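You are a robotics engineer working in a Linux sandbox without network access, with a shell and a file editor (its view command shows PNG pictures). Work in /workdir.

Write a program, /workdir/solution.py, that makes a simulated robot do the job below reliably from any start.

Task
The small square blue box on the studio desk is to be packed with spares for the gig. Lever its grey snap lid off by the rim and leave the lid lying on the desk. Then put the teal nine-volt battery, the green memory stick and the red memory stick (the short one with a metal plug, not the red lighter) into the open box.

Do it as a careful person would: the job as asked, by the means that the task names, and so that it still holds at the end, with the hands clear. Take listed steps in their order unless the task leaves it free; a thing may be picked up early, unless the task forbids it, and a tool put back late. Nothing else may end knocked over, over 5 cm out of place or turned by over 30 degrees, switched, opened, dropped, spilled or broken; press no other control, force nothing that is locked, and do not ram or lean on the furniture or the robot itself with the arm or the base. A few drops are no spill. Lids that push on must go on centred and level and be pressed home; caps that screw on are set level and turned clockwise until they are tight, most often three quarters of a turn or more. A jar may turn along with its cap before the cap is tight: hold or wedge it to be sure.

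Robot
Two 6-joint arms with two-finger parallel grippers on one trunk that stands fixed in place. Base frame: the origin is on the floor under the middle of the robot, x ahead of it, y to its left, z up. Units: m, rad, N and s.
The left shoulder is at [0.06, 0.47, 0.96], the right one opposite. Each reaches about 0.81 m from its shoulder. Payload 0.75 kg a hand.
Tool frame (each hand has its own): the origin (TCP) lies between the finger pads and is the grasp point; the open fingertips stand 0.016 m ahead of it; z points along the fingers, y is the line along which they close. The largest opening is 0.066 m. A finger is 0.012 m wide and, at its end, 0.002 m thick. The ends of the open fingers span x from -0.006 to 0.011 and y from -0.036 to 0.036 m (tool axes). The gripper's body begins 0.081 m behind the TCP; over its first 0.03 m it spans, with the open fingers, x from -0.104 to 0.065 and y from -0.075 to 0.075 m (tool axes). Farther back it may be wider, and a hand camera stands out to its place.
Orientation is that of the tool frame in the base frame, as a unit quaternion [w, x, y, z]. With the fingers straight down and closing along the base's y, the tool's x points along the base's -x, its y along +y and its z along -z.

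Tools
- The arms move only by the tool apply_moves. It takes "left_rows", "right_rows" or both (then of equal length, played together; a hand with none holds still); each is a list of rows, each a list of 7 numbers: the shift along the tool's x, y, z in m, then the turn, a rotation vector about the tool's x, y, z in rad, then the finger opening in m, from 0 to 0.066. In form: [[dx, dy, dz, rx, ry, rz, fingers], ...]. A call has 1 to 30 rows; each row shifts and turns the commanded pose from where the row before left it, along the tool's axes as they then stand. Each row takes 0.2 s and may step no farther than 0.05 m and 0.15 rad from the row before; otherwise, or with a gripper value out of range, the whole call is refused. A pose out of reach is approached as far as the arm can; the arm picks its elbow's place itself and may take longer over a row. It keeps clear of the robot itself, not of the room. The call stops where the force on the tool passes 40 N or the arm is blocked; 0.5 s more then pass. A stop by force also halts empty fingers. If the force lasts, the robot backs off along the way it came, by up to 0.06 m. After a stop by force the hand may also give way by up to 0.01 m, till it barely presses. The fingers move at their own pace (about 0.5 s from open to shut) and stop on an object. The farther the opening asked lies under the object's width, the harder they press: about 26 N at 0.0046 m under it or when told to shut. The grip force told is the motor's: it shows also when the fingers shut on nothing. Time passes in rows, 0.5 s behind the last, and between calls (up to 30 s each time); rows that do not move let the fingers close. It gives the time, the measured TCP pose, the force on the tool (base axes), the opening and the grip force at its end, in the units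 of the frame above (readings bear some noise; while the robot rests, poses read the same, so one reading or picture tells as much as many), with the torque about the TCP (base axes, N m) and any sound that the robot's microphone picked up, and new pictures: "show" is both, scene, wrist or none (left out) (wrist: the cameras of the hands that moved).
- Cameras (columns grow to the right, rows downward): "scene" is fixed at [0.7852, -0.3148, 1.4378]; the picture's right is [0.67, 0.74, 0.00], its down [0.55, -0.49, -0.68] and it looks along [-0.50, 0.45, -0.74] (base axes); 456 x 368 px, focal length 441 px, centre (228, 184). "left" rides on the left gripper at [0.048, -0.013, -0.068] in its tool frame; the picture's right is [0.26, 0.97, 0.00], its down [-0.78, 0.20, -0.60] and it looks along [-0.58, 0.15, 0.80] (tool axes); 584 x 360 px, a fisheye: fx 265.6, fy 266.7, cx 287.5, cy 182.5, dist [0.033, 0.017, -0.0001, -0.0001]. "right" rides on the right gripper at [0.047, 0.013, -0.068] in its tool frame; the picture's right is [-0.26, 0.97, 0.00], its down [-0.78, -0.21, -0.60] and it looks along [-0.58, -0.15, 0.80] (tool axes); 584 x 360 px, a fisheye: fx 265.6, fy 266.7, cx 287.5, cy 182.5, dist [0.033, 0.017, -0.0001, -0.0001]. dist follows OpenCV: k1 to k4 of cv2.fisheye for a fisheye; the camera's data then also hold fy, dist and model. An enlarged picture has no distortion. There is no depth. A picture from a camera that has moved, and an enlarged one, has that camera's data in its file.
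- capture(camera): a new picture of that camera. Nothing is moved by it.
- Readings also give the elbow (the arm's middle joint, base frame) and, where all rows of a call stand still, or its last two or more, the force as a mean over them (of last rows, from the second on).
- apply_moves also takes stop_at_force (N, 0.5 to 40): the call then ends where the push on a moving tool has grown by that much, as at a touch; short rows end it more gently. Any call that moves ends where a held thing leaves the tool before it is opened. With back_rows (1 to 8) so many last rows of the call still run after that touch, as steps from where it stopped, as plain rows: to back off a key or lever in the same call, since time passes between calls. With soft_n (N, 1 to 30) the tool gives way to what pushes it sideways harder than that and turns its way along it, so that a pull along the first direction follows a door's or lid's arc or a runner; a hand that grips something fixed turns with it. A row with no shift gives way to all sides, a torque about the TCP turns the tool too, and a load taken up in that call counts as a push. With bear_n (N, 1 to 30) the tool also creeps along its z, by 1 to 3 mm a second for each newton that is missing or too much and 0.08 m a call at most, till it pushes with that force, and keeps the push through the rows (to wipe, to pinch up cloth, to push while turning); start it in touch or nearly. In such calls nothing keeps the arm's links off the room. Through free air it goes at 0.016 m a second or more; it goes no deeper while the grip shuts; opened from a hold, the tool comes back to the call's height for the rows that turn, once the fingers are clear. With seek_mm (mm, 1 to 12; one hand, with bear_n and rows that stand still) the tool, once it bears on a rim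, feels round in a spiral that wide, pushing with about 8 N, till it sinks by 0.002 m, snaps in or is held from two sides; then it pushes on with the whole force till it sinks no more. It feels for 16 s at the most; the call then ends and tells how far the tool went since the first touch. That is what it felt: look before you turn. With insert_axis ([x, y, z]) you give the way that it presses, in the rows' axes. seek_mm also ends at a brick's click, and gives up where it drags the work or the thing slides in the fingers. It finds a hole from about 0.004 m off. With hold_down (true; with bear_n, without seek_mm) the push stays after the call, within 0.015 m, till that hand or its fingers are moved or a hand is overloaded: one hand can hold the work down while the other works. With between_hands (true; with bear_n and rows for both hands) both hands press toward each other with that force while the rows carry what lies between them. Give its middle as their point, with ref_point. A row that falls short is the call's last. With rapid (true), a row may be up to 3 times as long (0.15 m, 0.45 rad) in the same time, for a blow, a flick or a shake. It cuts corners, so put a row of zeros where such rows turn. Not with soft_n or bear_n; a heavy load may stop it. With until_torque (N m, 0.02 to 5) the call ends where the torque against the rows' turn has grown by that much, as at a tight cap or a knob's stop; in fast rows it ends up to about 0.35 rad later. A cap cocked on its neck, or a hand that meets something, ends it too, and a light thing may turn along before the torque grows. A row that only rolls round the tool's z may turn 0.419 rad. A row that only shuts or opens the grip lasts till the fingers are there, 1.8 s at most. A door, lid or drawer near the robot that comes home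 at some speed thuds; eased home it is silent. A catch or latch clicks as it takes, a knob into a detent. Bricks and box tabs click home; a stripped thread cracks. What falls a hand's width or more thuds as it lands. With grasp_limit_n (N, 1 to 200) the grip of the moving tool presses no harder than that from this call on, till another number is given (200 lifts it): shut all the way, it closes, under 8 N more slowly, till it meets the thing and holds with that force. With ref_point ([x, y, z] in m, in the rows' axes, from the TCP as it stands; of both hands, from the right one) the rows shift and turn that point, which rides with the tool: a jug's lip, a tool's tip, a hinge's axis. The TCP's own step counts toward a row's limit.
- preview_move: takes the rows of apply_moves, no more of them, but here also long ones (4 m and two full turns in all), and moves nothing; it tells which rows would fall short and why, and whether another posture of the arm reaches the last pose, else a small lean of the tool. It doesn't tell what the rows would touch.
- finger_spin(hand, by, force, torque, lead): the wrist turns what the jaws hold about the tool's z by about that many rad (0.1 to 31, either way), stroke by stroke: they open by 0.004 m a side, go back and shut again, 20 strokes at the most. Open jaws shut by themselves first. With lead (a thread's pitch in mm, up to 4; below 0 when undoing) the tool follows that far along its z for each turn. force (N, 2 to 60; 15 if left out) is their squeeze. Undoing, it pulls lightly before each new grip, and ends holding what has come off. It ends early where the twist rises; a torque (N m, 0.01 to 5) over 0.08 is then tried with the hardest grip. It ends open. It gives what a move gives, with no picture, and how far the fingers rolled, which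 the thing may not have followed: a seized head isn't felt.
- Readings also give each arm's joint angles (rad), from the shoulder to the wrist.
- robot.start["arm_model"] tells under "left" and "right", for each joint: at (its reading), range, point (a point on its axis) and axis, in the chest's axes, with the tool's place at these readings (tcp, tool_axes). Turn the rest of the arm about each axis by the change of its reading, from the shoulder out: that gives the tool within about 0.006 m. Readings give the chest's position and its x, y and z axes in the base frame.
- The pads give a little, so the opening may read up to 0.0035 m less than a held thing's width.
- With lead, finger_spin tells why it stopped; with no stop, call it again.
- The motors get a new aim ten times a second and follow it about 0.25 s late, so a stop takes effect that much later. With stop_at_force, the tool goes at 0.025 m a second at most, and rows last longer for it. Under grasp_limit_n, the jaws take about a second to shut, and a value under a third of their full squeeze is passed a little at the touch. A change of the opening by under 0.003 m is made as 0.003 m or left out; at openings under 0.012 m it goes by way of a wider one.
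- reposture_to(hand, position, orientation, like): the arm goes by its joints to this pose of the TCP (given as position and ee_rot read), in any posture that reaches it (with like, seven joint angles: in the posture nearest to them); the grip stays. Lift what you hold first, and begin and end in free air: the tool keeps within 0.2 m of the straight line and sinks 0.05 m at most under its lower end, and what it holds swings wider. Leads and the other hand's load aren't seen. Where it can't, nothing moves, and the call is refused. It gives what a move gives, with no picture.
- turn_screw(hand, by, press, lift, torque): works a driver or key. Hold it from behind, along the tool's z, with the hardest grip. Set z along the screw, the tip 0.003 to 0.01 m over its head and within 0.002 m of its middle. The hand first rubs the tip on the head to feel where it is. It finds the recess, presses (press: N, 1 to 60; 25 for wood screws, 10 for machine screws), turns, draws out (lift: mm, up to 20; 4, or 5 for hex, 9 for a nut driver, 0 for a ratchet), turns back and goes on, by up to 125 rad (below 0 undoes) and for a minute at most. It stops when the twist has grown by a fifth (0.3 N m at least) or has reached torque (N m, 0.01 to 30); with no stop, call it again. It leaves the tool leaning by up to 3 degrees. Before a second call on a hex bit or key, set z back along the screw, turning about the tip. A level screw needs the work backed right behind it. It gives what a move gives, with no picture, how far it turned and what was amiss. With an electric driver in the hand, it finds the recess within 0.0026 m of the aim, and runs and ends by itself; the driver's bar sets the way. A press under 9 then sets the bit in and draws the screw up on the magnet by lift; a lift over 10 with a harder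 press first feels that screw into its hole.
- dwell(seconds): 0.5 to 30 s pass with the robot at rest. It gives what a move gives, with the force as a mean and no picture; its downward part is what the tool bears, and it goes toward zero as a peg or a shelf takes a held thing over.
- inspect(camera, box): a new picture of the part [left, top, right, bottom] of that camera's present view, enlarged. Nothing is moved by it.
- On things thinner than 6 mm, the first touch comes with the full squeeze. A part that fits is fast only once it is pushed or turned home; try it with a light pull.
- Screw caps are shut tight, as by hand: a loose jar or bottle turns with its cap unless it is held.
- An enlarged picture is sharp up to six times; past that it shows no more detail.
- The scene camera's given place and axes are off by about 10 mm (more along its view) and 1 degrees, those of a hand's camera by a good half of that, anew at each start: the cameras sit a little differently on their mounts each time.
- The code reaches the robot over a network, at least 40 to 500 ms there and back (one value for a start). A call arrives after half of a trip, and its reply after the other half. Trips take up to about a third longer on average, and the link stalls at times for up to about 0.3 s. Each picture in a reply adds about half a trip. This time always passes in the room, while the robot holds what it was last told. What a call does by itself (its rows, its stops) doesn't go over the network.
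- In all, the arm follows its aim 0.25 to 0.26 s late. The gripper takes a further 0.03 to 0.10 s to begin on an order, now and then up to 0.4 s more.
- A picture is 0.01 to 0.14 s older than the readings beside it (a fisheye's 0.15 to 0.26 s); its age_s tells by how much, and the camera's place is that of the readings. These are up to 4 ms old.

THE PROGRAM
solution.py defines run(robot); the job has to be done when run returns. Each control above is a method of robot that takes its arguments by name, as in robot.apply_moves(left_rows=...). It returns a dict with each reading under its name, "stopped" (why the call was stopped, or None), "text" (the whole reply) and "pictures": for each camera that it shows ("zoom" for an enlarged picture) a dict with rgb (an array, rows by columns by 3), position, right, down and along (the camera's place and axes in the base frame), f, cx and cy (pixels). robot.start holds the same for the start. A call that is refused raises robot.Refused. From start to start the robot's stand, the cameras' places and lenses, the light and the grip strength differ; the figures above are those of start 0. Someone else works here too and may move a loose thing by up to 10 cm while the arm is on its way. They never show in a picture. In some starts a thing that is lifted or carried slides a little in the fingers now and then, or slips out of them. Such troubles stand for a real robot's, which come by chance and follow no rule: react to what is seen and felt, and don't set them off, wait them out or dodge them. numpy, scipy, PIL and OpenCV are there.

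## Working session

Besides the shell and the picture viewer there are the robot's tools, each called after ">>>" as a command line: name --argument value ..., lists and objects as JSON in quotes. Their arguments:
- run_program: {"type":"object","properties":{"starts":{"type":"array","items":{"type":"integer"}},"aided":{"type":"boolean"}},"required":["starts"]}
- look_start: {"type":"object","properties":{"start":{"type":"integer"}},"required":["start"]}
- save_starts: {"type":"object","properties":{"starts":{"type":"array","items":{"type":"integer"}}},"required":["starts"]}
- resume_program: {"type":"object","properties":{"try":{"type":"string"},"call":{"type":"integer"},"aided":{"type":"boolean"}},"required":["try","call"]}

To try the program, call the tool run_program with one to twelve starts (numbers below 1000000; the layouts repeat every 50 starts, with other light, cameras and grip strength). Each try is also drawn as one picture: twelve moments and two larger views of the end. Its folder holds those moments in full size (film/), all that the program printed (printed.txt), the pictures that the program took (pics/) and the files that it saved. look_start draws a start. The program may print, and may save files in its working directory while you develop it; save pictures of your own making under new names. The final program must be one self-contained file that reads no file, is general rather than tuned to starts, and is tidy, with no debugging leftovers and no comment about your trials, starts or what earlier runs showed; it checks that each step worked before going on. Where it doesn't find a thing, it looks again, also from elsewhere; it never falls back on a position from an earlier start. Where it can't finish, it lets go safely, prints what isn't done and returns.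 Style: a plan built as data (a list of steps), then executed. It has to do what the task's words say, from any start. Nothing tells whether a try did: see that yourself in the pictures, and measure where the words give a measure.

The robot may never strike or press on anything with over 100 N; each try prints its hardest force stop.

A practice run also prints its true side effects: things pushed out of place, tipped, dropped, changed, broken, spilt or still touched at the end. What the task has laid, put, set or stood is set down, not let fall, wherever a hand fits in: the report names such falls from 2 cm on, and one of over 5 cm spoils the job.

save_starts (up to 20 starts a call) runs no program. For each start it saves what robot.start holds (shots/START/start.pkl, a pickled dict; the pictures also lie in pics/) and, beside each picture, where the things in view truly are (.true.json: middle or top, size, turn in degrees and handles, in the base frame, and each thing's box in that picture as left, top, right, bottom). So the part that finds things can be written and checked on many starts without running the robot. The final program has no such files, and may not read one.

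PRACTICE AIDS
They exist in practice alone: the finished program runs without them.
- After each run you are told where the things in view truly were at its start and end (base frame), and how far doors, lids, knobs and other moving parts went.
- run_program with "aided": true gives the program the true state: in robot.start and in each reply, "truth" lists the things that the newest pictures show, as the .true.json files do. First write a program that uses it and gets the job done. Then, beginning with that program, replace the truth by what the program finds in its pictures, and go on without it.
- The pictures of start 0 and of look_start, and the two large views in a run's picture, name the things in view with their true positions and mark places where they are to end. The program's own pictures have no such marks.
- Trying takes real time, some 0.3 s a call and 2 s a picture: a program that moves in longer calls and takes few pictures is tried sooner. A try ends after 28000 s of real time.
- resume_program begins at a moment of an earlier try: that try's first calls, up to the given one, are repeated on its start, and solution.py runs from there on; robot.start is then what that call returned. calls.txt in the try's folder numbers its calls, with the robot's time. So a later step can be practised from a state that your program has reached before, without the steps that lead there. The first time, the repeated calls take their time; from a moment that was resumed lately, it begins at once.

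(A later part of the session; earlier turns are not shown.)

```bash
cd /workdir && cat src/b_robot.py
```

```text
# ---------------------------------------------------------------- bare places on the desk

DESK_CELL = 0.003
DESK_PATCH = grid(*[np.arange(-0.24, 0.2401, DESK_CELL)] * 2, [0.0])[:, :, 0]


def bare_desk(sights):
    """A map around the box, from (view, box pose) pairs: 1 where the desk is bare, 0.5 where unseen."""
    radius = np.linalg.norm(DESK_PATCH, axis=-1)
    ring = (radius > 0.055) & (radius < 0.085)
    bare = np.full(radius.shape, -1.0)
    for view, box in sights:
        view.hide(box.shape.solids(box.pose, 0.004))
        pixels = view.pixels_of(box.pose[:3, 3] + DESK_PATCH)
        seen = view.sample(view.clear, pixels) > 0.99
        if (seen & ring).sum() < 100:
            continue
        a, b, light = (view.sample(channel, pixels) for channel in view.hue)
        like_desk = seen
        for channel, tolerance in ((a, 0.35), (b, 0.15), (np.log(light + 8), 0.85)):
            like_desk = like_desk & (abs(channel - np.median(channel[seen & ring])) < tolerance)
        slope = np.linalg.norm(np.gradient(view.sample(view.tone, pixels), axis=(0, 1)), axis=(0, 3))
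        smooth = like_desk & (slope < 0.6)
        _, regions = cv2.connectedComponents(smooth.astype(np.uint8), connectivity=4)
        joined = smooth & np.isin(regions, regions[ring])
        bare = np.where(seen, np.maximum(bare, joined), bare)
    return np.where(radius < 0.05, 0, np.where(bare < 0, 0.5, bare))


def bare_spots(bare, radius, wanted):
    """Offsets from the box, ordered by how bare the desk is around them and how near they are to `wanted`."""
    cells = int(radius / DESK_CELL)
    disc = cv2.getStructuringElement(cv2.MORPH_ELLIPSE, (2 * cells + 1,) * 2).astype(float)
    share = cv2.filter2D(bare, -1, disc / disc.sum(), borderType=cv2.BORDER_CONSTANT)
    cost = (1 - share + 3 * np.linalg.norm(DESK_PATCH - wanted, axis=-1))[::2, ::2].ravel()
    good = share[::2, ::2].ravel() > 0.6
    return DESK_PATCH[::2, ::2].reshape(-1, 3)[good][np.argsort(cost[good])]


# ---------------------------------------------------------------- the arms

FULL_OPENING = 0.066


def aimed(azimuth, pitch, roll=0):
    """Fingers toward the azimuth and `pitch` degrees below the horizon. At roll 0 the jaws close level."""
    return yawed(azimuth) @ turn([0, np.radians(pitch - 90), 0]) @ np.diag([-1.0, 1, -1]) @ yawed(roll)


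def tips_at(rotation, place):
    return pose(rotation, place - rotation @ TIP)


def backed_off(tool, distance):
    return shifted(tool, -distance * tool[:3, 2])


class Arm:
    """What is known of one arm. Poses are in the base frame as this arm's own camera sees it."""

    def __init__(self, name, start):
        model = start["arm_model"][name]
        joints = np.array(model["point"])
        self.name, self.side = name, 1 if name == "left" else -1
        self.shoulder = joints[1] + start["chest position"]
        self.span = np.linalg.norm(joints[3] - joints[1]) + np.linalg.norm(joints[5] - joints[3])
        self.hand_length = np.linalg.norm(model["tcp"] - joints[5])
        self.read(start)
        self.command, self.opening = self.reading, float(np.clip(self.width, 0, FULL_OPENING))
        self.mount = inverse(self.reading) @ View(start["pictures"][name]).pose
        self.level = np.eye(3)
        self.load = None

    def read(self, reply):
        w, x, y, z = reply[self.name + "_ee_rot"]
        self.reading = pose(Rotation.from_quat([x, y, z, w]).as_matrix(), reply[self.name + "_position"])
        self.width, self.squeeze = reply[self.name + "_gripper_width"], reply[self.name + "_finger_force"]

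    @property
    def tool(self):
        return pose(self.level @ self.reading[:3, :3], self.reading[:3, 3])

    def command_for(self, goal):
        """The command that brings the tool to the goal: the soft joints trail it, most when rising."""
        lead = self.command[:3, 3] - self.reading[:3, 3]
        rise = goal[2, 3] - self.reading[2, 3]
        if rise > 0.003:
            lead[2] = max(lead[2], 0.014)
        elif rise < -0.003:
            lead[2] = min(lead[2], -0.002)
        return pose(self.level.T @ goal[:3, :3], goal[:3, 3] + lead)

    def bearing(self, place):
        return np.degrees(np.arctan2(*(place - self.shoulder)[1::-1]))

    def reaches(self, tool, spare=0.016):
        return np.linalg.norm(backed_off(tool, self.hand_length)[:3, 3] - self.shoulder) < self.span - spare

    def steepest(self, place, azimuth):
        """The steepest pitch at which the fingertips reach the place and a little above it, or 0."""
        if abs(wrapped(azimuth - self.bearing(place))) > 100:
            return 0
        return next((pitch for pitch in range(90, 39, -2)
                     if self.reaches(tips_at(aimed(azimuth, pitch), place + 0.06 * UP))), 0)

    def view(self, picture):
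        view = View(picture)
        view.pose = self.tool @ self.mount
        view.hide([moved_solid(self.tool, solid) for solid in finger_solids(max(self.width, 0))])
        return view

    def level_by(self, upright_thing):
        """Corrects the hand's tilt from a thing that stands upright, and gives that thing's corrected pose."""
        tilt = turn(np.cross(upright_thing[:3, 2], UP))
        in_tool = inverse(self.tool) @ upright_thing
        self.level = tilt @ self.level
        return self.tool @ in_tool

    def holds(self, width):
        return self.squeeze > 3 and -0.005 < self.width - width < 0.004


# ---------------------------------------------------------------- planning grips and placings

Thing = namedtuple("Thing", "name shapes")
Grip = namedtuple("Grip", "quarter_turns pitch")
Load = namedtuple("Load", "shape in_tool width pitch")

INNER_HALF, RIM, BOX_FLOOR = 0.033, 0.042, 0.002
LEAST_PACKING_PITCH = 60


def grips(arm, item):
    """The ways the arm can take the item, steepest first. Even quarter turns close on its long sides."""
    options = [Grip(k, arm.steepest(item.pose[:3, 3], heading(item.pose) + 90 * k)) for k in range(4)]
    return sorted((grip for grip in options if grip.pitch), key=lambda grip: -grip.pitch + 25 * (grip.quarter_turns % 2))


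def grip_pose(item, grip):
    """The tool's pose for the grip, with the lowest corner of the fingertips just over the item's underside."""
    rotation = aimed(heading(item.pose) + 90 * grip.quarter_turns, grip.pitch)
    height = max(item.shape.size[2] - 0.013, 0.001) + abs(rotation[2, 0]) * (TIP_FRONT - TIP[0])
    return tips_at(rotation, item.pose[:3, 3] + height * UP)


def packing_grip(arm, item, box):
    """A grip with which the arm can both take the item and lower it level into the box, or None."""
    at_box = arm.steepest(box.pose[:3, 3], arm.bearing(box.pose[:3, 3])) - 2
    options = [Grip(k, min(pitch, at_box)) for k, pitch in grips(arm, item) if k % 2 == 0]
    return next((grip for grip in options if grip.pitch >= LEAST_PACKING_PITCH), None)


def resting(load, rotation, place):
    """The tool's pose that has the load's middle over the place, and its lowest corner at that height."""
    held = pose(rotation) @ load.in_tool
    return pose(rotation, place - np.r_[carry(held, load.shape.middle)[:2], carry(held, load.shape.corners)[:, 2].min()])


def packing_pose(arm, load, box, bed):
    """The tool's pose in the box's frame that sets the load on the bed with the most room to the walls."""
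    depth = np.arange(0, 0.05, 0.002)[:, None]
    fingers = np.vstack([[x, side * (load.width / 2 + 0.003), TIP_Z] + depth * [flare, side * FLARE_OUT, -1]
                         for side in (-1, 1) for x, flare in ((TIP_FRONT, FLARE_FRONT), (TIP_BACK, -FLARE_BACK))])
    options = []
    for azimuth in range(-180, 180, 10):
        swing = abs(wrapped(heading(box) + azimuth - arm.bearing(box[:3, 3])))
        for gap in np.arange(0.002, 0.015, 0.003):
            tool = resting(load, aimed(azimuth, load.pitch), (bed + gap) * UP)
            body, tips = carry(tool @ load.in_tool, load.shape.corners), carry(tool, fingers)
            points = np.vstack([body + 0.003, body - 0.003, tips[tips[:, 2] < RIM + 0.002]])[:, :2]
            room = INNER_HALF - np.ptp(points, axis=0).max() / 2
            tool = shifted(tool, -np.r_[points.max(0) + points.min(0), 0] / 2)
            if swing < 95 and arm.reaches(shifted(box @ tool, 0.05 * UP), 0.008):
                options.append((min(room, 0.006) - 0.25 * gap - 1e-5 * swing, tool))
    if not options:
        raise Setback("the box is out of reach")
    return max(options, key=lambda option: option[0])[1]


# ---------------------------------------------------------------- the job

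class Setback(Exception):
    """A step did not work out; it may be tried again."""


BOX = Thing("box", (SHUT_BOX, OPEN_BOX))
BOX_LID = Thing("lid", (LID,))
NINE_VOLT = Thing("battery", (BATTERY, BATTERY_ON_EDGE))
GREEN = Thing("green memory stick", (GREEN_STICK,))
RED = Thing("red memory stick", (RED_STICK,))

USUAL_DESK_HEIGHT = 0.75
NEAR, IN_HAND = Spread(0.007, 0.007, 0.04, 0.08), Spread(0.003, 0.003, 0.12, 0.04)

# Where each hand's lower fingertip goes on the way to the lid: (out from the box's middle, over the desk).
LEVER_STATIONS = [((0.085, 0.110), (0.075, 0.120)), ((0.065, 0.065), (0.060, 0.082)),
                  ((0.048, 0.043), (0.045, 0.060)), ((0.0385, 0.0365), (0.0395, 0.0475))]
WEDGE_OPENING, PIVOT_OPENING, LEVER_PITCH = 0.045, 0.018, 32
LID_BITE = 0.014


def convincing(sighting):
    return sighting is not None and sighting.edges > 0.55 and sighting.colour > 0.35 and sighting.shown > 0.3


class Job:
    def __init__(self, robot):
        self.robot = robot
        self.left, self.right = self.arms = Arm("left", robot.start), Arm("right", robot.start)
        self.known = {}
        self.desk = USUAL_DESK_HEIGHT
        self.bed = BOX_FLOOR
        self.lid_touched = False

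    # ---- moving

    def drive(self, commands, openings=None, step=0.04, rest=0, pictures=False):
        """Moves the hands in straight lines to the commanded poses; gives the robot's last reply."""
        for arm, opening in (openings or {}).items():
            arm.opening = opening
        for _ in range(8):
            turns = {arm: Rotation.from_matrix(arm.command[:3, :3].T @ goal[:3, :3]).as_rotvec()
                     for arm, goal in commands.items()}
            count = int(max(max(apart(arm.command, goal) / step, np.linalg.norm(turns[arm]) / 0.12)
                            for arm, goal in commands.items())) + 1
            now, rows = min(count, 30 - rest), {}
            for arm, goal in commands.items():
                shift, own = (goal[:3, 3] - arm.command[:3, 3]) / count, []
                for _ in range(now):
                    own.append([*(shift @ arm.command[:3, :3]), *(turns[arm] / count), arm.opening])
                    arm.command = pose(arm.command[:3, :3] @ turn(turns[arm] / count), arm.command[:3, 3] + shift)
                rows[arm.name + "_rows"] = np.array(own + [[0] * 6 + [arm.opening]] * rest).tolist()
            reply = self.robot.apply_moves(**rows, show="wrist" if pictures and now == count else "none")
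            for arm in self.arms:
                arm.read(reply)
            if reply["stopped"] or any("out of reach" in key for key in reply):
                for arm in commands:
                    arm.command = arm.reading
                raise Setback(reply["stopped"] or "a pose is out of reach")
            if now == count:
                return reply
        raise Setback("the way is too long")

    def go(self, goals, openings=None, step=0.04, within=None, pictures=False):
        """Brings the tools to the goals, correcting from the readings till they are `within` that distance."""
        for _ in range(4 if within else 1):
            reply = self.drive({arm: arm.command_for(goal) for arm, goal in goals.items()}, openings, step,
                               rest=1, pictures=pictures and not within)
            if not within or all(apart(arm.tool, goal) < within for arm, goal in goals.items()):
                break
        return self.look(*goals, reply=reply) if pictures else None

    def set_jaws(self, arm, opening):
        self.drive({arm: arm.command}, {arm: opening}, rest=2)

    def rise(self, arm, height=0.11, step=0.025):
        """Lifts the tool straight up till it is at least that high over the desk."""
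        missing = self.desk + height - arm.tool[2, 3]
        if missing > 0.005:
            goal = shifted(arm.tool, missing * UP)
            while not arm.reaches(goal, 0.006):
                goal = shifted(goal, 0.003 * unit(arm.shoulder - goal[:3, 3]))
            self.go({arm: goal}, step=step)

    def park(self, *arms):
        for arm in arms or self.arms:
            home = pose(aimed(0, 90), [0.3, 0.3 * arm.side, self.desk + 0.24])
            if apart(arm.tool, home) > 0.05:
                self.rise(arm, 0.13)
                arm.level = np.eye(3)
                self.go({arm: home})

    def take_turn(self, arm):
        """Gets the other arm out of the way, and this one high enough to travel."""
        self.park(self.left if arm is self.right else self.right)
        self.rise(arm, 0.12)

    # ---- looking

    def look(self, *arms, reply=None):
        pictures = (reply or {}).get("pictures") or {}
        return {arm: arm.view(pictures.get(arm.name) or self.robot.capture(camera=arm.name)["pictures"][arm.name])
                for arm in arms}

    def scene(self):
        return View(self.robot.capture(camera="scene")["pictures"]["scene"])

    def spot(self, view, thing, expected=None):
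        """The thing in this view, near where it is expected or else anywhere on the desk; or None."""
        near = expected and best_sighting(view, expected.shape, [expected.pose] * 3, NEAR)
        if convincing(near) and worth(near) > 0.55:
            return near
        floor = self.desk + (0 if thing is BOX else 0.02)
        options = [near]
        for shape in thing.shapes:
            spread = Spread(shape.size[1] / 5, 0.025, 0.04, 0.5 if shape.size[0] == shape.size[1] else 2.0)
            options.append(best_sighting(view, shape, likely_places(view, shape, floor), spread))
        return max((s for s in options if convincing(s) and abs(s.pose[2, 3] - floor) < 0.045 and lean(s.pose) < 20),
                   key=worth, default=None)

    def note(self, arm, view, thing, expected=None):
        """Looks for the thing in a hand's view and remembers it where it is seen."""
        seen = self.spot(view, thing, expected or self.known.get(thing))
        if seen is None:
            return None
        if thing is BOX:
            place = arm.level_by(seen.pose)
            view.pose, self.desk = arm.tool @ arm.mount, place[2, 3]
        else:
            place = pose(seen.pose[:3, :3], carry(seen.pose, seen.shape.middle) - seen.shape.middle)
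        self.known[thing] = seen._replace(pose=upright(place))
        return self.known[thing]

    def follow(self, arm, view, thing, before, tolerance):
        """The thing as the hand sees it now, provided that it is still about where it was before."""
< truncated lines 318-328 >
... 80)), place)

    def find(self, thing, around=None):
        """Where the thing is, as last seen or by looking from one place after another."""
        if thing not in self.known:
            hint = self.spot(self.scene(), thing) or around or self.known.get(BOX)
            x, y = hint.pose[:2, 3] if hint else (0.45, 0.0)
            places = [(x - 0.06, y)] + [(x, y) for x in (0.38, 0.3, 0.46) for y in (-0.13, 0.13)]
            for x, y in places:
                arm = self.left if y > 0 else self.right
                lookout = self.lookout(arm, x, y)
                if arm.reaches(lookout):
                    self.take_turn(arm)
                    if self.note(arm, self.go({arm: lookout}, {arm: 0.05}, pictures=True)[arm], thing):
                        break
            else:
                raise Setback(f"the {thing.name} is nowhere in sight")
        return self.known[thing]

    def survey(self, arm):
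        """Looks at the box from above and from the scene camera; gives the box and the map of bare desk."""
        x, y = self.find(BOX).pose[:2, 3]
        self.take_turn(arm)
        view = self.go({arm: self.lookout(arm, x - 0.08, y + 0.03 * arm.side)}, {arm: 0.06}, pictures=True)[arm]
        box = self.note(arm, view, BOX)
        if box is None:
            del self.known[BOX]
            raise Setback("the box is not where it was")
        scene = self.scene()
        from_afar = self.spot(scene, BOX, box)
        return box, bare_desk([(view, box)] + ([(scene, from_afar)] if from_afar else []))

    # ---- steps: getting ready

    def calibrate(self):
        """Finds where each hand's camera sits, from the fingertips' outlines at several openings."""
        shots = {arm: [] for arm in self.arms}
        for opening, shift in ((0.06, 0.0), (0.045, -0.02), (0.025, -0.02)):
            reply = self.drive({arm: shifted(arm.command, [shift, 0, 0.005]) for arm in self.arms},
                               dict.fromkeys(self.arms, opening), rest=3, pictures=True)
            for arm in self.arms:
                shots[arm].append((View(reply["pictures"][arm.name]), arm.width))
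        for arm in self.arms:
            mount, share = fit_mount(shots[arm], inverse(arm.reading) @ shots[arm][-1][0].pose)
            if share < 0.55:
                raise Setback(f"the {arm.name} camera does not show its fingertips clearly")
            arm.mount = mount

    # ---- steps: the lid

    def open_box(self):
        box, bare = self.survey(self.left)
        if box.shape is SHUT_BOX:
            frames = self.close_in(box)
            self.spring_snap(frames)
            self.lever_up(frames[self.left])
            self.lay_lid(frames[self.left], bare)
        self.check_lid()

    def lever_pose(self, arm, frame, out, height):
        """The hand comes from its own side with one finger over the other; the lower tip is at the given place."""
        wedging = arm is self.left
        opening = WEDGE_OPENING if wedging else PIVOT_OPENING
        for swing, pitch in [(0, LEVER_PITCH)] if wedging else [(0, 40), (10, 40), (20, 40), (20, 36), (30, 34)]:
            rotation = aimed(-arm.side * (90 - swing), pitch, -90 * arm.side)
            to_upper = rotation[:, 1] * np.sign(rotation[2, 1]) * opening / 2
            if arm.reaches(frame @ tips_at(rotation, [0, 0.02 * arm.side, 0.06] + to_upper), 0.008):
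                return frame @ tips_at(rotation, [0, out * arm.side, height] + to_upper)
        raise Setback("the box is out of reach")

    def close_in(self, box):
        """Brings a left fingertip under the near rim and the right ones onto the far rim, looking on the way."""
        squared = lambda seen: pose(yawed(wrapped(heading(seen.pose), 90)), seen.pose[:3, 3])
        seen = dict.fromkeys(self.arms, box)
        for k, station in enumerate(LEVER_STATIONS):
            views = self.go({arm: self.lever_pose(arm, squared(seen[arm]), *place)
                             for arm, place in zip(self.arms, station)},
                            {self.left: WEDGE_OPENING, self.right: PIVOT_OPENING}, step=0.012 if k else 0.04,
                            pictures=True)
            seen = {arm: self.follow(arm, views[arm], BOX, seen[arm], 0.012 if k else 0.05) for arm in self.arms}
        return {arm: squared(seen[arm]) for arm in self.arms}

    def spring_snap(self, frames):
        """Presses the far rim against the finger braced under the near rim till the snap lets go."""
        self.lid_touched = True
        marks = {arm: inverse(frames[arm]) @ self.lever_pose(arm, frames[arm], 0, 0) for arm in self.arms}
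        offset = lambda arm: (inverse(frames[arm]) @ arm.tool)[:3, 3] - marks[arm][:3, 3]
        sprung = False
        for _ in range(18):
            overhang = 0.071 - offset(self.left)[1] + offset(self.right)[1]
            if sprung and overhang > LID_BITE - 0.001:
                return
            commands = {}
            for arm in self.arms:
                advance = 0.002 if not sprung else 0.003 if arm is self.right else 0
                shift = [-0.5 * advance - np.clip(0.3 * offset(arm)[0], -0.001, 0.001), -arm.side * advance, 0]
                commands[arm] = shifted(arm.command, frames[arm][:3, :3] @ shift)
            sprung = bool(self.drive(commands).get("heard")) or sprung
            strain = [abs((arm.command - arm.reading)[:3, 3] @ frames[arm][:3, 1]) for arm in self.arms]
            if max(strain) > 0.016:
                break
        raise Setback("the lid's snap did not let go")

    def lever_up(self, frame):
        """Pinches the freed rim and lifts it, so that the lid swings up about its far edge and comes away."""
        left, right = self.arms
        self.go({right: shifted(right.tool, 0.02 * UP)}, step=0.02)
        self.go({right: backed_off(shifted(right.tool, 0.04 * UP), 0.05)})
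        self.set_jaws(left, 0.034)
        self.set_jaws(left, 0.012)
        for lift in (0.025, 0.03):
            self.go({left: shifted(left.tool, lift * UP)}, step=0.01)
        if not left.holds(LID.size[2]):
            raise Setback("the lid is not in the fingers")

    def lay_lid(self, frame, bare):
        """Sets the lid's low edge on a bare spot, lowers the rim on the finger under it and draws that out."""
        left, back = self.left, frame[:3, 1]
        spots = [spot for spot in bare_spots(bare, 0.05, 0.11 * back) if spot @ back > 0.09 or abs(spot @ frame[:3, 0]) > 0.09]
        if not spots:
            raise Setback("there is no room for the lid")
        target = shifted(frame, spots[0])
        out = LID.size[1] / 2 - LID_BITE
        edge_drop = (LID.size[1] - LID_BITE) * np.sin(np.radians(LEVER_PITCH - 2))
        jaws = (WEDGE_OPENING - left.width) / 2 * np.array([np.sin(np.radians(LEVER_PITCH)), -np.cos(np.radians(LEVER_PITCH))])
        over = self.lever_pose(left, target, *([out, 0] + jaws))
        self.go({left: shifted(over, (left.tool[2, 3] - over[2, 3]) * UP)}, step=0.02)
        if not left.holds(LID.size[2]):
            raise Setback("the lid slipped out of the fingers")
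        self.go({left: shifted(over, (edge_drop - 0.002) * UP)}, step=0.012, within=0.004)
        self.set_jaws(left, 0.03)
        lowered = self.lever_pose(left, target, out + 0.006, 0.003)
        self.go({left: lowered}, {left: WEDGE_OPENING}, step=0.006)
        self.go({left: shifted(lowered, 0.02 * back)}, step=0.008)
        self.go({left: shifted(lowered, 0.045 * back + 0.025 * UP)}, step=0.015)
        self.known[BOX_LID] = Sighting(LID, target, 1, 1, 1)
        self.known[BOX] = self.known[BOX]._replace(shape=OPEN_BOX)

    def check_lid(self):
        box, _ = self.survey(self.left)
        lid = self.note(self.left, self.look(self.left)[self.left], BOX_LID)
        if box.shape is not OPEN_BOX or lid is None or abs(lid.pose[2, 3] - box.pose[2, 3]) > 0.012:
            raise Setback("the lid is not lying on the desk")

    # ---- steps: the spares

    def pack(self, thing):
        choice = self.packer(thing)
        if choice is None:
            self.pass_over(thing)
            choice = self.packer(thing)
        if choice is None:
            raise Setback(f"no hand reaches both the {thing.name} and the box")
        arm, grip = choice
        self.pick(arm, thing, grip)
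        self.lower_into_box(arm, thing)

    def packer(self, thing):
        box, item = self.find(BOX), self.find(thing)
        options = [(arm, packing_grip(arm, item, box)) for arm in self.arms]
        return max((option for option in options if option[1]), key=lambda option: option[1].pitch, default=None)

    def pick(self, arm, thing, grip):
        item = self.known[thing]
        width, azimuth = item.shape.size[1 - grip.quarter_turns % 2], heading(item.pose) + 90 * grip.quarter_turns
        opening = min(width + 0.022, FULL_OPENING)
        self.take_turn(arm)
        for distance, tolerance in ((0.11, 0.035), (0.06, 0.02), (0.028, 0.012), (0, 0.008)):
            goal = backed_off(grip_pose(item, grip), distance)
            view = self.go({arm: goal}, {arm: opening}, step=0.04 if distance > 0.1 else 0.012,
                           within=None if distance else 0.002, pictures=True)[arm]
            item = self.follow(arm, view, thing, item, tolerance)
            grip = grip._replace(quarter_turns=round(wrapped(azimuth - heading(item.pose)) / 90))
        in_tool = inverse(arm.tool) @ item.pose
        self.set_jaws(arm, 0.0)
        del self.known[thing]
        if not arm.holds(width):
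            raise Setback(f"the fingers missed the {thing.name}")
        arm.load = Load(item.shape, shifted(in_tool, [0, -carry(in_tool, item.shape.middle)[1], 0]), width, grip.pitch)
        self.rise(arm, max(0.082, arm.tool[2, 3] - self.desk + 0.025), step=0.015)
        self.check_load(arm, thing)

    def check_load(self, arm, thing, view=None):
        """Makes sure that the thing is still held, sees how it lies in the fingers and masks it in the view."""
        if not arm.holds(arm.load.width):
            raise Setback(f"the {thing.name} slipped out of the fingers")
        if view:
            seen = best_sighting(view, arm.load.shape, [arm.tool @ arm.load.in_tool] * 3, IN_HAND)
            if convincing(seen):
                arm.load = arm.load._replace(in_tool=inverse(arm.tool) @ seen.pose)
            view.hide(arm.load.shape.solids(arm.tool @ arm.load.in_tool, 0.002))

    def let_go(self, arm):
        self.set_jaws(arm, min(arm.load.width + 0.007, FULL_OPENING))
        left_at = Sighting(arm.load.shape, arm.tool @ arm.load.in_tool, 1, 1, 1)
        arm.load = None
        self.rise(arm, 0.09)
        return left_at

    def pass_over(self, thing):
        """One hand moves the thing to a bare spot from which a hand can pack it."""
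        options = [(arm, grip) for arm in self.arms for grip in grips(arm, self.find(thing))[:1]]
        if not options:
            raise Setback(f"the {thing.name} is out of reach")
        arm, grip = max(options, key=lambda option: option[1].pitch)
        box, bare = self.survey(arm)
        place, azimuth, pitch = self.shared_spot(arm, self.known[thing], grip, box, bare)
        self.pick(arm, thing, grip)
        goal = lambda: resting(arm.load, aimed(azimuth, pitch), np.r_[place[:2], self.desk])
        view = self.go({arm: shifted(goal(), 0.06 * UP)}, step=0.025, pictures=True)[arm]
        self.check_load(arm, thing, view)
        self.go({arm: shifted(goal(), 0.02 * UP)}, step=0.012)
        self.go({arm: goal()}, step=0.008, within=0.003)
        self.check_load(arm, thing)
        left_at = self.let_go(arm)
        self.known[thing] = left_at._replace(pose=upright(left_at.pose))

    def shared_spot(self, arm, item, grip, box, bare):
        for offset in bare_spots(bare, 0.04, [-0.07, 0.05 * arm.side, 0])[:300]:
            place = box.pose[:3, 3] + offset
            for swing in (0, 30, -30, 60, -60):
                azimuth = arm.bearing(place) + swing
                pitch = min(arm.steepest(place, azimuth), grip.pitch + 10)
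                there = item._replace(pose=pose(yawed(azimuth - 90 * grip.quarter_turns), place))
                if (np.linalg.norm(offset) > 0.088 and pitch >= grip.pitch - 10
                        and any(packing_grip(other, there, box) for other in self.arms)):
                    return place, azimuth, pitch
        raise Setback("there is no bare spot that both hands reach")

    def lower_into_box(self, arm, thing):
        box, depth = self.known[BOX], RIM - self.bed
        for distance, tolerance in ((0.035, 0.04), (0, 0.012)):
            goal = box.pose @ packing_pose(arm, arm.load, box.pose, self.bed)
            view = self.go({arm: backed_off(shifted(goal, (depth + 0.012) * UP), distance)},
                           step=0.025 if distance else 0.012, pictures=True)[arm]
            self.check_load(arm, thing, view)
            box = self.follow(arm, view, BOX, box, tolerance)
        goal = box.pose @ packing_pose(arm, arm.load, box.pose, self.bed)
        self.go({arm: shifted(goal, (depth + 0.002) * UP)}, step=0.008, within=0.0025)
        self.go({arm: goal}, step=0.008, within=0.003)
        self.check_load(arm, thing)
        left_at = self.let_go(arm)
        view = self.go({arm: backed_off(shifted(goal, 0.04 * UP), 0.05)}, {arm: 0.05}, pictures=True)[arm]
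        box = self.note(arm, view, BOX) or box
        seen = best_sighting(view, left_at.shape, [left_at.pose] * 4, Spread(0.008, 0.006, 0.15, 0.3))
        middle = carry(inverse(box.pose) @ seen.pose, seen.shape.middle)
        if seen.colour < 0.3 or abs(middle[:2]).max() > INNER_HALF or middle[2] > RIM + 0.006:
            raise Setback(f"the {thing.name} is not seen in the box")
        self.bed += left_at.shape.size[2]

    # ---- after a setback

    def recover(self):
        for arm in self.arms:
            arm.load = None
            self.set_jaws(arm, max(arm.opening, 0.04))
            self.rise(arm)


Step = namedtuple("Step", "what action things")
TRIES = 5
PLAN = [
    Step("find where the hand cameras sit", Job.calibrate, ()),
    Step("lever the lid off and lay it on the desk", Job.open_box, ()),
    Step("put the battery into the box", Job.pack, (NINE_VOLT,)),
    Step("put the green memory stick into the box", Job.pack, (GREEN,)),
    Step("put the red memory stick into the box", Job.pack, (RED,)),
    Step("take the hands clear", Job.park, ()),
]


def carry_out(job, step):
    for _ in range(TRIES):
        try:
            step.action(job, *step.things)
            return True
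        except Setback as setback:
            print(f"{step.what}: {setback}")
            job.recover()
    return False


def run(robot):
    job = Job(robot)
    for k, step in enumerate(PLAN):
        if not carry_out(job, step):
            job.park()
            print("Not done:", "; ".join(left.what for left in PLAN[k:-1]))
            return
    print("Done.")
```

```bash
cd /workdir && cat dev/hook.py dev/draw.py dev/tile.py; ls runs runs/025_start5 dev
```

```text
# ======== development hook
import sys as _sys, pickle as _pk, time as _tm
_sys.path.insert(0,'/workdir/dev')
from draw import draw as _draw
np.set_printoptions(precision=1,suppress=True,linewidth=200)
class _NS: pass
_S=_NS(); _S.carry=carry; _S.inverse=inverse
_log=open('trace.txt','w'); _st=dict(n=0,k=0,truth='')
def _p(*a): print(f"[{_st['n']}]",*a,file=_log,flush=True)
class _Robot:
    def __init__(s,r): s.r=r; s.start=r.start; s.Refused=r.Refused
    def __getattr__(s,name):
        def f(**kw):
            r=getattr(s.r,name)(**kw); _st['n']+=1
            if r.get('truth'):
                t=' | '.join(f"{t['name'].replace('ear plug ','').replace('nine volt ','').replace('memory ','')} {np.round(np.array(t['centre'])*1e3).astype(int).tolist()} y{t['yaw']:.0f} t{t['tilt']}" for t in r['truth'] if t['name'][:4] in('ear ','nine','memo'))
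                if t!=_st['truth']: _p('      TRUE',t); _st['truth']=t
            return r
        return f
def _wrap(name):
    f=getattr(Job,name)
    def g(self,*a,**k):
        _p('==',name,*[getattr(x,'name',x if isinstance(x,Grip) else '') for x in a]); return f(self,*a,**k)
    setattr(Job,name,g)
for _n in 'survey close_in spring_snap lever_up lay_lid check_lid pick let_go pass_over lower_into_box recover'.split():
    if hasattr(Job,_n): _wrap(_n)
_drive=Job.drive
def _d(self,commands,*a,**k):
    r={}
    try: r=_drive(self,commands,*a,**k); return r
    except Setback as e: _p('   STOP',e); raise
    finally: _p('  ',' '.join(f"{x.name[0]} {x.reading[:3,3]*1e3} lag{(x.reading-x.command)[:3,3]*1e3} w{x.width*1e3:.1f} f{x.squeeze:.0f} F{np.round(r.get(x.name+'_ft_force',[0]))}" for x in commands),r.get('heard') or '')
Job.drive=_d
_go=Job.go
def _g(self,goals,*a,**k):
    r=_go(self,goals,*a,**k)
    if k.get('within'): _p('      err',*[(x.tool-g)[:3,3]*1e3 for x,g in goals.items()])
    return r
Job.go=_g
_bs=best_sighting
def best_sighting(view,shape,guesses,spread):
    s=_bs(view,shape,guesses,spread); _st['k']+=1
    name=[k for k,v in globals().items() if v is shape][0]
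    tag=f"v{_st['n']:03d}_{_st['k']:03d}_{name}"
    if s is not None:
        _p(f"      {tag} {'near' if spread is NEAR else 'hand' if spread is IN_HAND else 'wide'} e{s.edges:.2f} c{s.colour:.2f} s{s.shown:.2f} at{s.pose[:3,3]*1e3} yaw{heading(s.pose):.1f} lean{lean(s.pose):.1f} d{(s.pose-guesses[0])[:3,3]*1e3}")
    cv2.imwrite(tag+'.jpg',_draw(_S,view,[s],1,view.rgb),[cv2.IMWRITE_JPEG_QUALITY,88])
    _pk.dump(dict(pic=view.pic,pose=view.pose,clear=view.clear>.5,shape=name,guesses=guesses,spread=tuple(spread),got=s and s[1:]),open(tag+'.pkl','wb'))
    return s
_vi=View.__init__
def _v(self,picture): _vi(self,picture); self.rgb=picture['rgb']; self.pic=picture
View.__init__=_v
_fm=fit_mount
def fit_mount(shots,nominal):
    T,q=_fm(shots,nominal); _p('   mount',(T-nominal)[:3,3]*1e3,round(q,2)); return T,q
_bd=bare_desk
def bare_desk(s):
    b=_bd(s); _st['k']+=1
    ims=[np.clip(v.sample(np.asarray(v.rgb,np.float32),v.pixels_of(x.pose[:3,3]+DESK_PATCH))*v.sample(v.clear,v.pixels_of(x.pose[:3,3]+DESK_PATCH))[...,None],0,255).astype(np.uint8)[:,:,::-1] for v,x in s]
    cv2.imwrite(f"bare{_st['n']:03d}.png",np.hstack([cv2.cvtColor((b*255).astype(np.uint8),cv2.COLOR_GRAY2BGR)]+ims)); return b
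_run=run
def run(robot):
    t=_tm.process_time(); _run(_Robot(robot)); _p('cpu',_tm.process_time()-t)
import cv2,numpy as np
def draw(S,view,sightings,scale=1,rgb=None):
    im=np.clip(view.tone**2-4,0,255).astype(np.uint8)[:,:,::-1].copy() if rgb is None else np.asarray(rgb,np.uint8)[:,:,::-1].copy()
    im=cv2.resize(im,None,fx=scale,fy=scale,interpolation=cv2.INTER_CUBIC)
    m=cv2.resize((view.clear>.5).astype(np.uint8),None,fx=scale,fy=scale,interpolation=cv2.INTER_NEAREST)
    cs,_=cv2.findContours(m,cv2.RETR_LIST,cv2.CHAIN_APPROX_NONE); cv2.drawContours(im,cs,-1,(160,120,0),1)
    for k,s in enumerate(sightings):
        if s is None: continue
        sh=s.shape; T=s.pose
        ok=sh.edges_facing(S.carry(S.inverse(T),view.pose[:3,3]))
        uv=(view.pixels_of(S.carry(T,sh.edge[ok]))+.5)*scale-.5
        for u in uv: cv2.circle(im,tuple(int(k) for k in np.round(np.clip(u,-999,9999)*8)),6,(0,255,255),-1,cv2.LINE_AA,3)
        cv2.putText(im,f'{sh.colours[0]} e{s.edges:.2f} c{s.colour:.2f} s{s.shown:.2f}',(5,im.shape[0]-8-16*k),0,.5,(0,255,255),1)
    return im
import sys,cv2,numpy as np
out=sys.argv[1]; cols=int(sys.argv[2]); fs=sys.argv[3:]
ims=[cv2.imread(f) for f in fs]
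h=max(i.shape[0] for i in ims); w=max(i.shape[1] for i in ims)
T=[]
for f,i in zip(fs,ims):
    c=np.zeros((h,w,3),np.uint8); c[:i.shape[0],:i.shape[1]]=i
    cv2.putText(c,f.split('/')[-1][:-4],(4,14),0,0.5,(0,255,255),1); T.append(c)
while len(T)%cols: T.append(T[0]*0)
cv2.imwrite(out,np.vstack([np.hstack(T[i:i+cols]) for i in range(0,len(T),cols)]))
dev:
__pycache__
cam.py
draw.py
fingerfit.py
hook.py
kin.py
lab.py
montage.py
stats.py
t_bias.py
t_cal.py
t_close.py
t_scene.py
tile.py
vis.py

runs:
002_start1
004_start0
005_start0
006_start0
007_start0
007_start4
008_start0
009_start0
010_start0
011_start2
012_start2
013_start5
014_start5
015_start5
016_start5
017_start5
018_start2
019_start5
020_start5
021_start5
022_start5
023_start5
024_start5
025_start5

runs/025_start5:
bare008.png
bare026.png
calls.txt
film
film.png
pics
printed.txt
solution.py
trace.txt
v004_001_SHUT_BOX.jpg
v004_001_SHUT_BOX.pkl
v004_002_OPEN_BOX.jpg
v004_002_OPEN_BOX.pkl
v006_003_SHUT_BOX.jpg
v006_003_SHUT_BOX.pkl
v006_004_OPEN_BOX.jpg
v006_004_OPEN_BOX.pkl
v007_005_SHUT_BOX.jpg
v007_005_SHUT_BOX.pkl
v008_006_SHUT_BOX.jpg
v008_006_SHUT_BOX.pkl
v009_008_SHUT_BOX.jpg
v009_008_SHUT_BOX.pkl
v009_009_SHUT_BOX.jpg
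v009_009_SHUT_BOX.pkl
v010_010_SHUT_BOX.jpg
v010_010_SHUT_BOX.pkl
v010_011_SHUT_BOX.jpg
v010_011_SHUT_BOX.pkl
v011_012_SHUT_BOX.jpg
v011_012_SHUT_BOX.pkl
v011_013_SHUT_BOX.jpg
v011_013_SHUT_BOX.pkl
v012_014_SHUT_BOX.jpg
v012_014_SHUT_BOX.pkl
v012_015_SHUT_BOX.jpg
v012_015_SHUT_BOX.pkl
v025_016_SHUT_BOX.jpg
v025_016_SHUT_BOX.pkl
v026_017_SHUT_BOX.jpg
v026_017_SHUT_BOX.pkl
v027_019_SHUT_BOX.jpg
v027_019_SHUT_BOX.pkl
v027_020_SHUT_BOX.jpg
v027_020_SHUT_BOX.pkl
v028_021_SHUT_BOX.jpg
v028_021_SHUT_BOX.pkl
v028_022_SHUT_BOX.jpg
v028_022_SHUT_BOX.pkl
v029_023_SHUT_BOX.jpg
v029_023_SHUT_BOX.pkl
v029_024_SHUT_BOX.jpg
v029_024_SHUT_BOX.pkl
v029_025_OPEN_BOX.jpg
v029_025_OPEN_BOX.pkl
v029_026_SHUT_BOX.jpg
v029_026_SHUT_BOX.pkl
v030_027_SHUT_BOX.jpg
v030_027_SHUT_BOX.pkl
v030_028_SHUT_BOX.jpg
v030_028_SHUT_BOX.pkl
v030_029_OPEN_BOX.jpg
v030_029_OPEN_BOX.pkl
v030_030_SHUT_BOX.jpg
v030_030_SHUT_BOX.pkl
```

```bash
cd /workdir && sed -n 312,332p src/b_robot.py; head -60 runs/025_start5/trace.txt | cut -c1-230
```

```text
            place = pose(seen.pose[:3, :3], carry(seen.pose, seen.shape.middle) - seen.shape.middle)
        self.known[thing] = seen._replace(pose=upright(place))
        return self.known[thing]

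    def follow(self, arm, view, thing, before, tolerance):
        """The thing as the hand sees it now, provided that it is still about where it was before."""
        seen = self.note(arm, view, thing, before)
        if seen is None:
            self.known.pop(thing, None)
            raise Setback(f"the {thing.name} is not where it was")
        if apart(seen.pose, before.pose) > tolerance or seen.shape is not before.shape:
            raise Setback(f"the {thing.name} has moved")
        return seen

    def lookout(self, arm, x, y):
        place = np.array([x, y, self.desk + 0.19])
        return tips_at(aimed(0, min(max(arm.steepest(place, 0), 50), 80)), place)

    def find(self, thing, around=None):
        """Where the thing is, as last seen or by looking from one place after another."""
        if thing not in self.known:
[1]       TRUE box [440, 80, 771] y-90 t0 | battery [480, -140, 792] y-90 t0 | stick [426, -80, 787] y-90 t0 | stick [516, -70, 787] y-90 t0 | box lid [440, 80, 803] y-90 t0
[1]    l [ 311.7  167.5 1089. ] lag[-0.9  1.1 -1.8] w60.1 f0 F[ -8.  10. -11.] r [ 335.4 -112.  1043.9] lag[-0.5 -0.5 -4.1] w60.1 f0 F[-7. -9. -9.] 
[2]    l [ 295.8  164.  1089.6] lag[ 3.2 -2.4 -6.2] w45.0 f0 F[ 13. -15.   8.] r [ 318.5 -110.  1043.8] lag[ 2.6  1.5 -9.2] w45.0 f0 F[14. 18.  6.] 
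[3]    l [ 276.8  163.9 1094.6] lag[ 4.2 -2.5 -6.2] w25.1 f0 F[ 12. -15.   7.] r [ 299.1 -110.7 1049.8] lag[ 3.2  0.8 -8.2] w25.1 f0 F[14. 18.  8.] 
[3]    mount [-10.5   2.2   6.4] 0.93
[3]    mount [-5.1 -1.9 -7.9] 0.93
[3] == survey left
[4]       v004_001_SHUT_BOX wide e0.99 c0.96 s1.00 at[434.   68.3 732.4] yaw0.1 lean1.2 d[-11.  -13.7 -17.6]
[4]       v004_002_OPEN_BOX wide e0.66 c0.08 s1.00 at[445.9  81.8 771.3] yaw0.7 lean1.7 d[-13.1  -0.2  21.3]
[5]    r [ 297.2 -298.9  985.5] lag[ 0.4  1.9 -2.5] w25.1 f0 F[12. 10.  3.] 
[6]    l [369.6  72.9 956.3] lag[-1.1  2.5  2.1] w49.9 f0 F[-11.  17.  -3.] 
[6]       v006_003_SHUT_BOX wide e0.97 c0.90 s1.00 at[448.6  79.6 751.8] yaw-89.5 lean2.0 d[-3.4  4.6  1.8]
[6]       v006_004_OPEN_BOX wide e0.43 c0.13 s1.00 at[434.1  77.  790.7] yaw0.0 lean2.6 d[52.1 23.  40.7]
[7]    l [361.3 102.6 942.5] lag[ -1.3  -2.1 -10.8] w60.1 f0 F[ 12. -17.   1.] 
[7]       v007_005_SHUT_BOX near e0.97 c0.97 s1.00 at[441.5  80.8 749.7] yaw-89.1 lean0.2 d[-0.2  3.6  0.5]
[8]       v008_006_SHUT_BOX near e0.99 c0.96 s1.00 at[433.8  68.1 732.1] yaw-89.9 lean1.2 d[ -7.9 -12.  -17.7]
[8] == close_in 
[9]    l [444.2 167.4 890.1] lag[-0.1 -1.5  4.7] w45.0 f0 F[-4.  0.  5.] r [445.3  -4.8 889.4] lag[-0.6 -2.1  4.4] w18.0 f0 F[-14. -13.   3.] 
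[9]       v009_008_SHUT_BOX near e0.98 c0.96 s1.00 at[426.8  76.3 747. ] yaw-90.9 lean2.8 d[-14.9  -3.8  -2.8]
[9]       v009_009_SHUT_BOX near e0.80 c0.92 s0.94 at[447.2  84.7 756.3] yaw-93.7 lean3.3 d[5.5 4.6 6.5]
[10]    l [435.7 145.5 837.7] lag[-1.8  1.2  3.5] w45.0 f0 F[-14.   7.   6.] r [452.2  13.2 851.6] lag[ 0.3 -1.7  3.8] w18.0 f0 F[-14. -13.   5.] 
[10]       v010_010_SHUT_BOX near e0.95 c0.86 s0.94 at[432.7  77.1 745.9] yaw-91.7 lean0.7 d[-1.1  0.9 -0.5]
[10]       v010_011_SHUT_BOX near e0.79 c0.92 s0.85 at[451.3  76.2 752.7] yaw-93.6 lean0.6 d[-1.5 -3.1 -0.4]
[11]    l [437.6 125.2 816.1] lag[-1.9  0.5  2.6] w45.0 f0 F[-13.   8.   7.] r [451.5  25.9 831.1] lag[ 0.4 -1.2  4.6] w18.0 f0 F[-14. -13.   6.] 
[11]       v011_012_SHUT_BOX near e0.95 c0.78 s0.88 at[433.8  76.3 746.2] yaw-91.3 lean0.5 d[ 0.3 -0.1 -0.2]
[11]       v011_013_SHUT_BOX near e0.77 c0.89 s0.76 at[452.1  77.3 753. ] yaw-93.7 lean0.4 d[ 0.1  0.4 -0.2]
[12]    l [437.5 116.6 811.1] lag[-1.3  1.   3.3] w45.0 f0 F[-10.   8.   6.] r [452.6  33.1 821.9] lag[1.7 0.4 8.7] w18.3 f1 F[-14. -14.   8.] 
[12]       v012_014_SHUT_BOX near e0.91 c0.82 s0.80 at[433.5  76.1 746.9] yaw-91.4 lean0.1 d[0.2 0.  0.6]
[12]       v012_015_SHUT_BOX near e0.76 c0.88 s0.74 at[451.5  78.8 753.5] yaw-93.7 lean0.1 d[-0.   1.2  0.4]
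[12] == spring_snap 
[13]       TRUE box [440, 81, 771] y-90 t0 | battery [480, -140, 792] y-90 t0 | stick [426, -80, 787] y-90 t0 | stick [516, -70, 787] y-90 t0 | box lid [440, 81, 803] y-90 t0
[13]    l [436.7 114.1 810.8] lag[-0.9  0.5  3. ] w45.0 f0 F[-10.   6.   6.] r [452.6  33.7 821.6] lag[ 3.1 -1.1  8.4] w18.3 f1 F[-12. -14.   8.] 
[14]    l [437.4 114.2 810.3] lag[0.7 2.6 2.5] w45.3 f1 F[-9.  8.  7.] r [452.6  34.1 821.8] lag[ 4.4 -2.8  8.6] w18.3 f0 F[-12. -14.   7.] 
[15]    l [438.3 113.9 810. ] lag[2.8 4.2 2.2] w45.3 f1 F[-5.  9.  4.] r [452.6  34.9 821.6] lag[ 5.7 -4.1  8.4] w18.3 f1 F[-12. -17.   8.] 
[16]       TRUE box [443, 83, 771] y-90 t0 | battery [480, -140, 792] y-90 t0 | stick [426, -80, 787] y-90 t0 | stick [516, -70, 787] y-90 t0 | box lid [443, 83, 803] y-90 t0
[16]    l [440.5 114.9 808.8] lag[6.4 7.2 1. ] w45.3 f0 F[0. 3. 4.] r [456.1  34.8 823.5] lag[10.5 -6.3 10.3] w15.5 f5 F[ -7. -10.   4.] 
[17]       TRUE box [440, 74, 771] y-90 t0 | battery [480, -140, 792] y-90 t0 | stick [426, -80, 787] y-90 t0 | stick [516, -70, 787] y-90 t0 | box lid [437, 88, 804] y-90 t1
[17]    STOP stopped in row 1 (right hand): the held thing left the tool; the commanded pose is now the measured one
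[17]    l [435.2 107.  809.6] lag[0. 0. 0.] w45.0 f0 F[0] r [447.7  42.  821.9] lag[0. 0. 0.] w18.3 f1 F[0] 
[17] == recover
[18]    l [435.2 107.1 809.6] lag[0.  0.1 0. ] w45.0 f0 F[ 1. -1.  0.] 
[19]       TRUE box [441, 94, 771] y-90 t0 | battery [480, -140, 792] y-90 t0 | stick [426, -80, 787] y-90 t0 | stick [516, -70, 787] y-90 t0 | box lid [437, 91, 827] y-90 t52
[19]    l [434.7 109.3 865.3] lag[ -0.5   2.3 -12.3] w45.0 f0 F[ 10.  -5. -10.] 
[20]       TRUE box [441, 94, 771] y-90 t0 | battery [480, -140, 792] y-90 t0 | stick [426, -80, 787] y-90 t0 | stick [516, -70, 787] y-90 t0 | box lid [437, 91, 827] y-89 t53
[20]    r [449.2  41.4 823.3] lag[ 1.5 -0.6  1.4] w40.0 f0 F[3. 3. 2.] 
[21]    r [446.1  37.9 855.2] lag[ -1.6  -4.1 -22.4] w40.0 f0 F[-1. -1. -9.] 
[21] == survey left
[22]       TRUE box [441, 94, 771] y-90 t0 | battery [480, -140, 792] y-90 t0 | stick [426, -80, 787] y-90 t0 | stick [516, -70, 787] y-90 t0 | box lid [437, 91, 827] y-89 t54
[22]    r [447.   38.4 883.7] lag[ -0.7  -3.6 -22.2] w40.0 f0 F[-1. -2. -9.] 
[23]       TRUE box [441, 94, 771] y-90 t0 | battery [480, -140, 792] y-90 t0 | stick [426, -80, 787] y-90 t0 | stick [516, -70, 787] y-90 t0 | box lid [437, 92, 828] y-89 t54
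[23]    r [ 302.4 -295.3 1014.7] lag[ 1.7  1.1 -1.1] w40.0 f0 F[11. 11.  2.] 
[24]       TRUE box [443, 96, 771] y-91 t0 | battery [480, -140, 792] y-90 t0 | stick [426, -80, 787] y-90 t0 | stick [516, -70, 787] y-90 t0 | box lid [447, 89, 803] y179 t176
[24]    l [432.2 110.1 871.5] lag[ -3.    3.1 -16.1] w45.0 f0 F[-3.  1. -9.] 
[25]       TRUE box [443, 96, 771] y-91 t0 | battery [480, -140, 792] y-90 t0 | stick [426, -80, 787] y-90 t0 | stick [516, -70, 787] y-90 t0 | box lid [447, 88, 803] y179 t180
[25]    l [374.2 107.9 979.6] lag[-0.   2.2  3.7] w60.1 f0 F[-12.  17.  -6.] 
[25]       v025_016_SHUT_BOX near e0.74 c0.94 s1.00 at[456.5  89.5 749.1] yaw-88.8 lean1.7 d[ 5.1 10.6 -4.4]
[26]       v026_017_SHUT_BOX near e0.73 c0.94 s1.00 at[444.   95.4 746. ] yaw-93.8 lean5.3 d[-16.1  11.7  -4.9]
[26] == close_in 
[27]    l [462.1 167.3 891.4] lag[ 1.1 -1.   6.6] w45.0 f0 F[-2. -1.  5.] r [464.4  -0.8 890.3] lag[ 1.2 -2.7  4.2] w18.0 f0 F[-15. -12.   4.] 
[27]       v027_019_SHUT_BOX near e0.73 c0.98 s0.98 at[443.3  80.7 747. ] yaw-91.7 lean2.3 d[-16.8  -3.1  -4. ]
```

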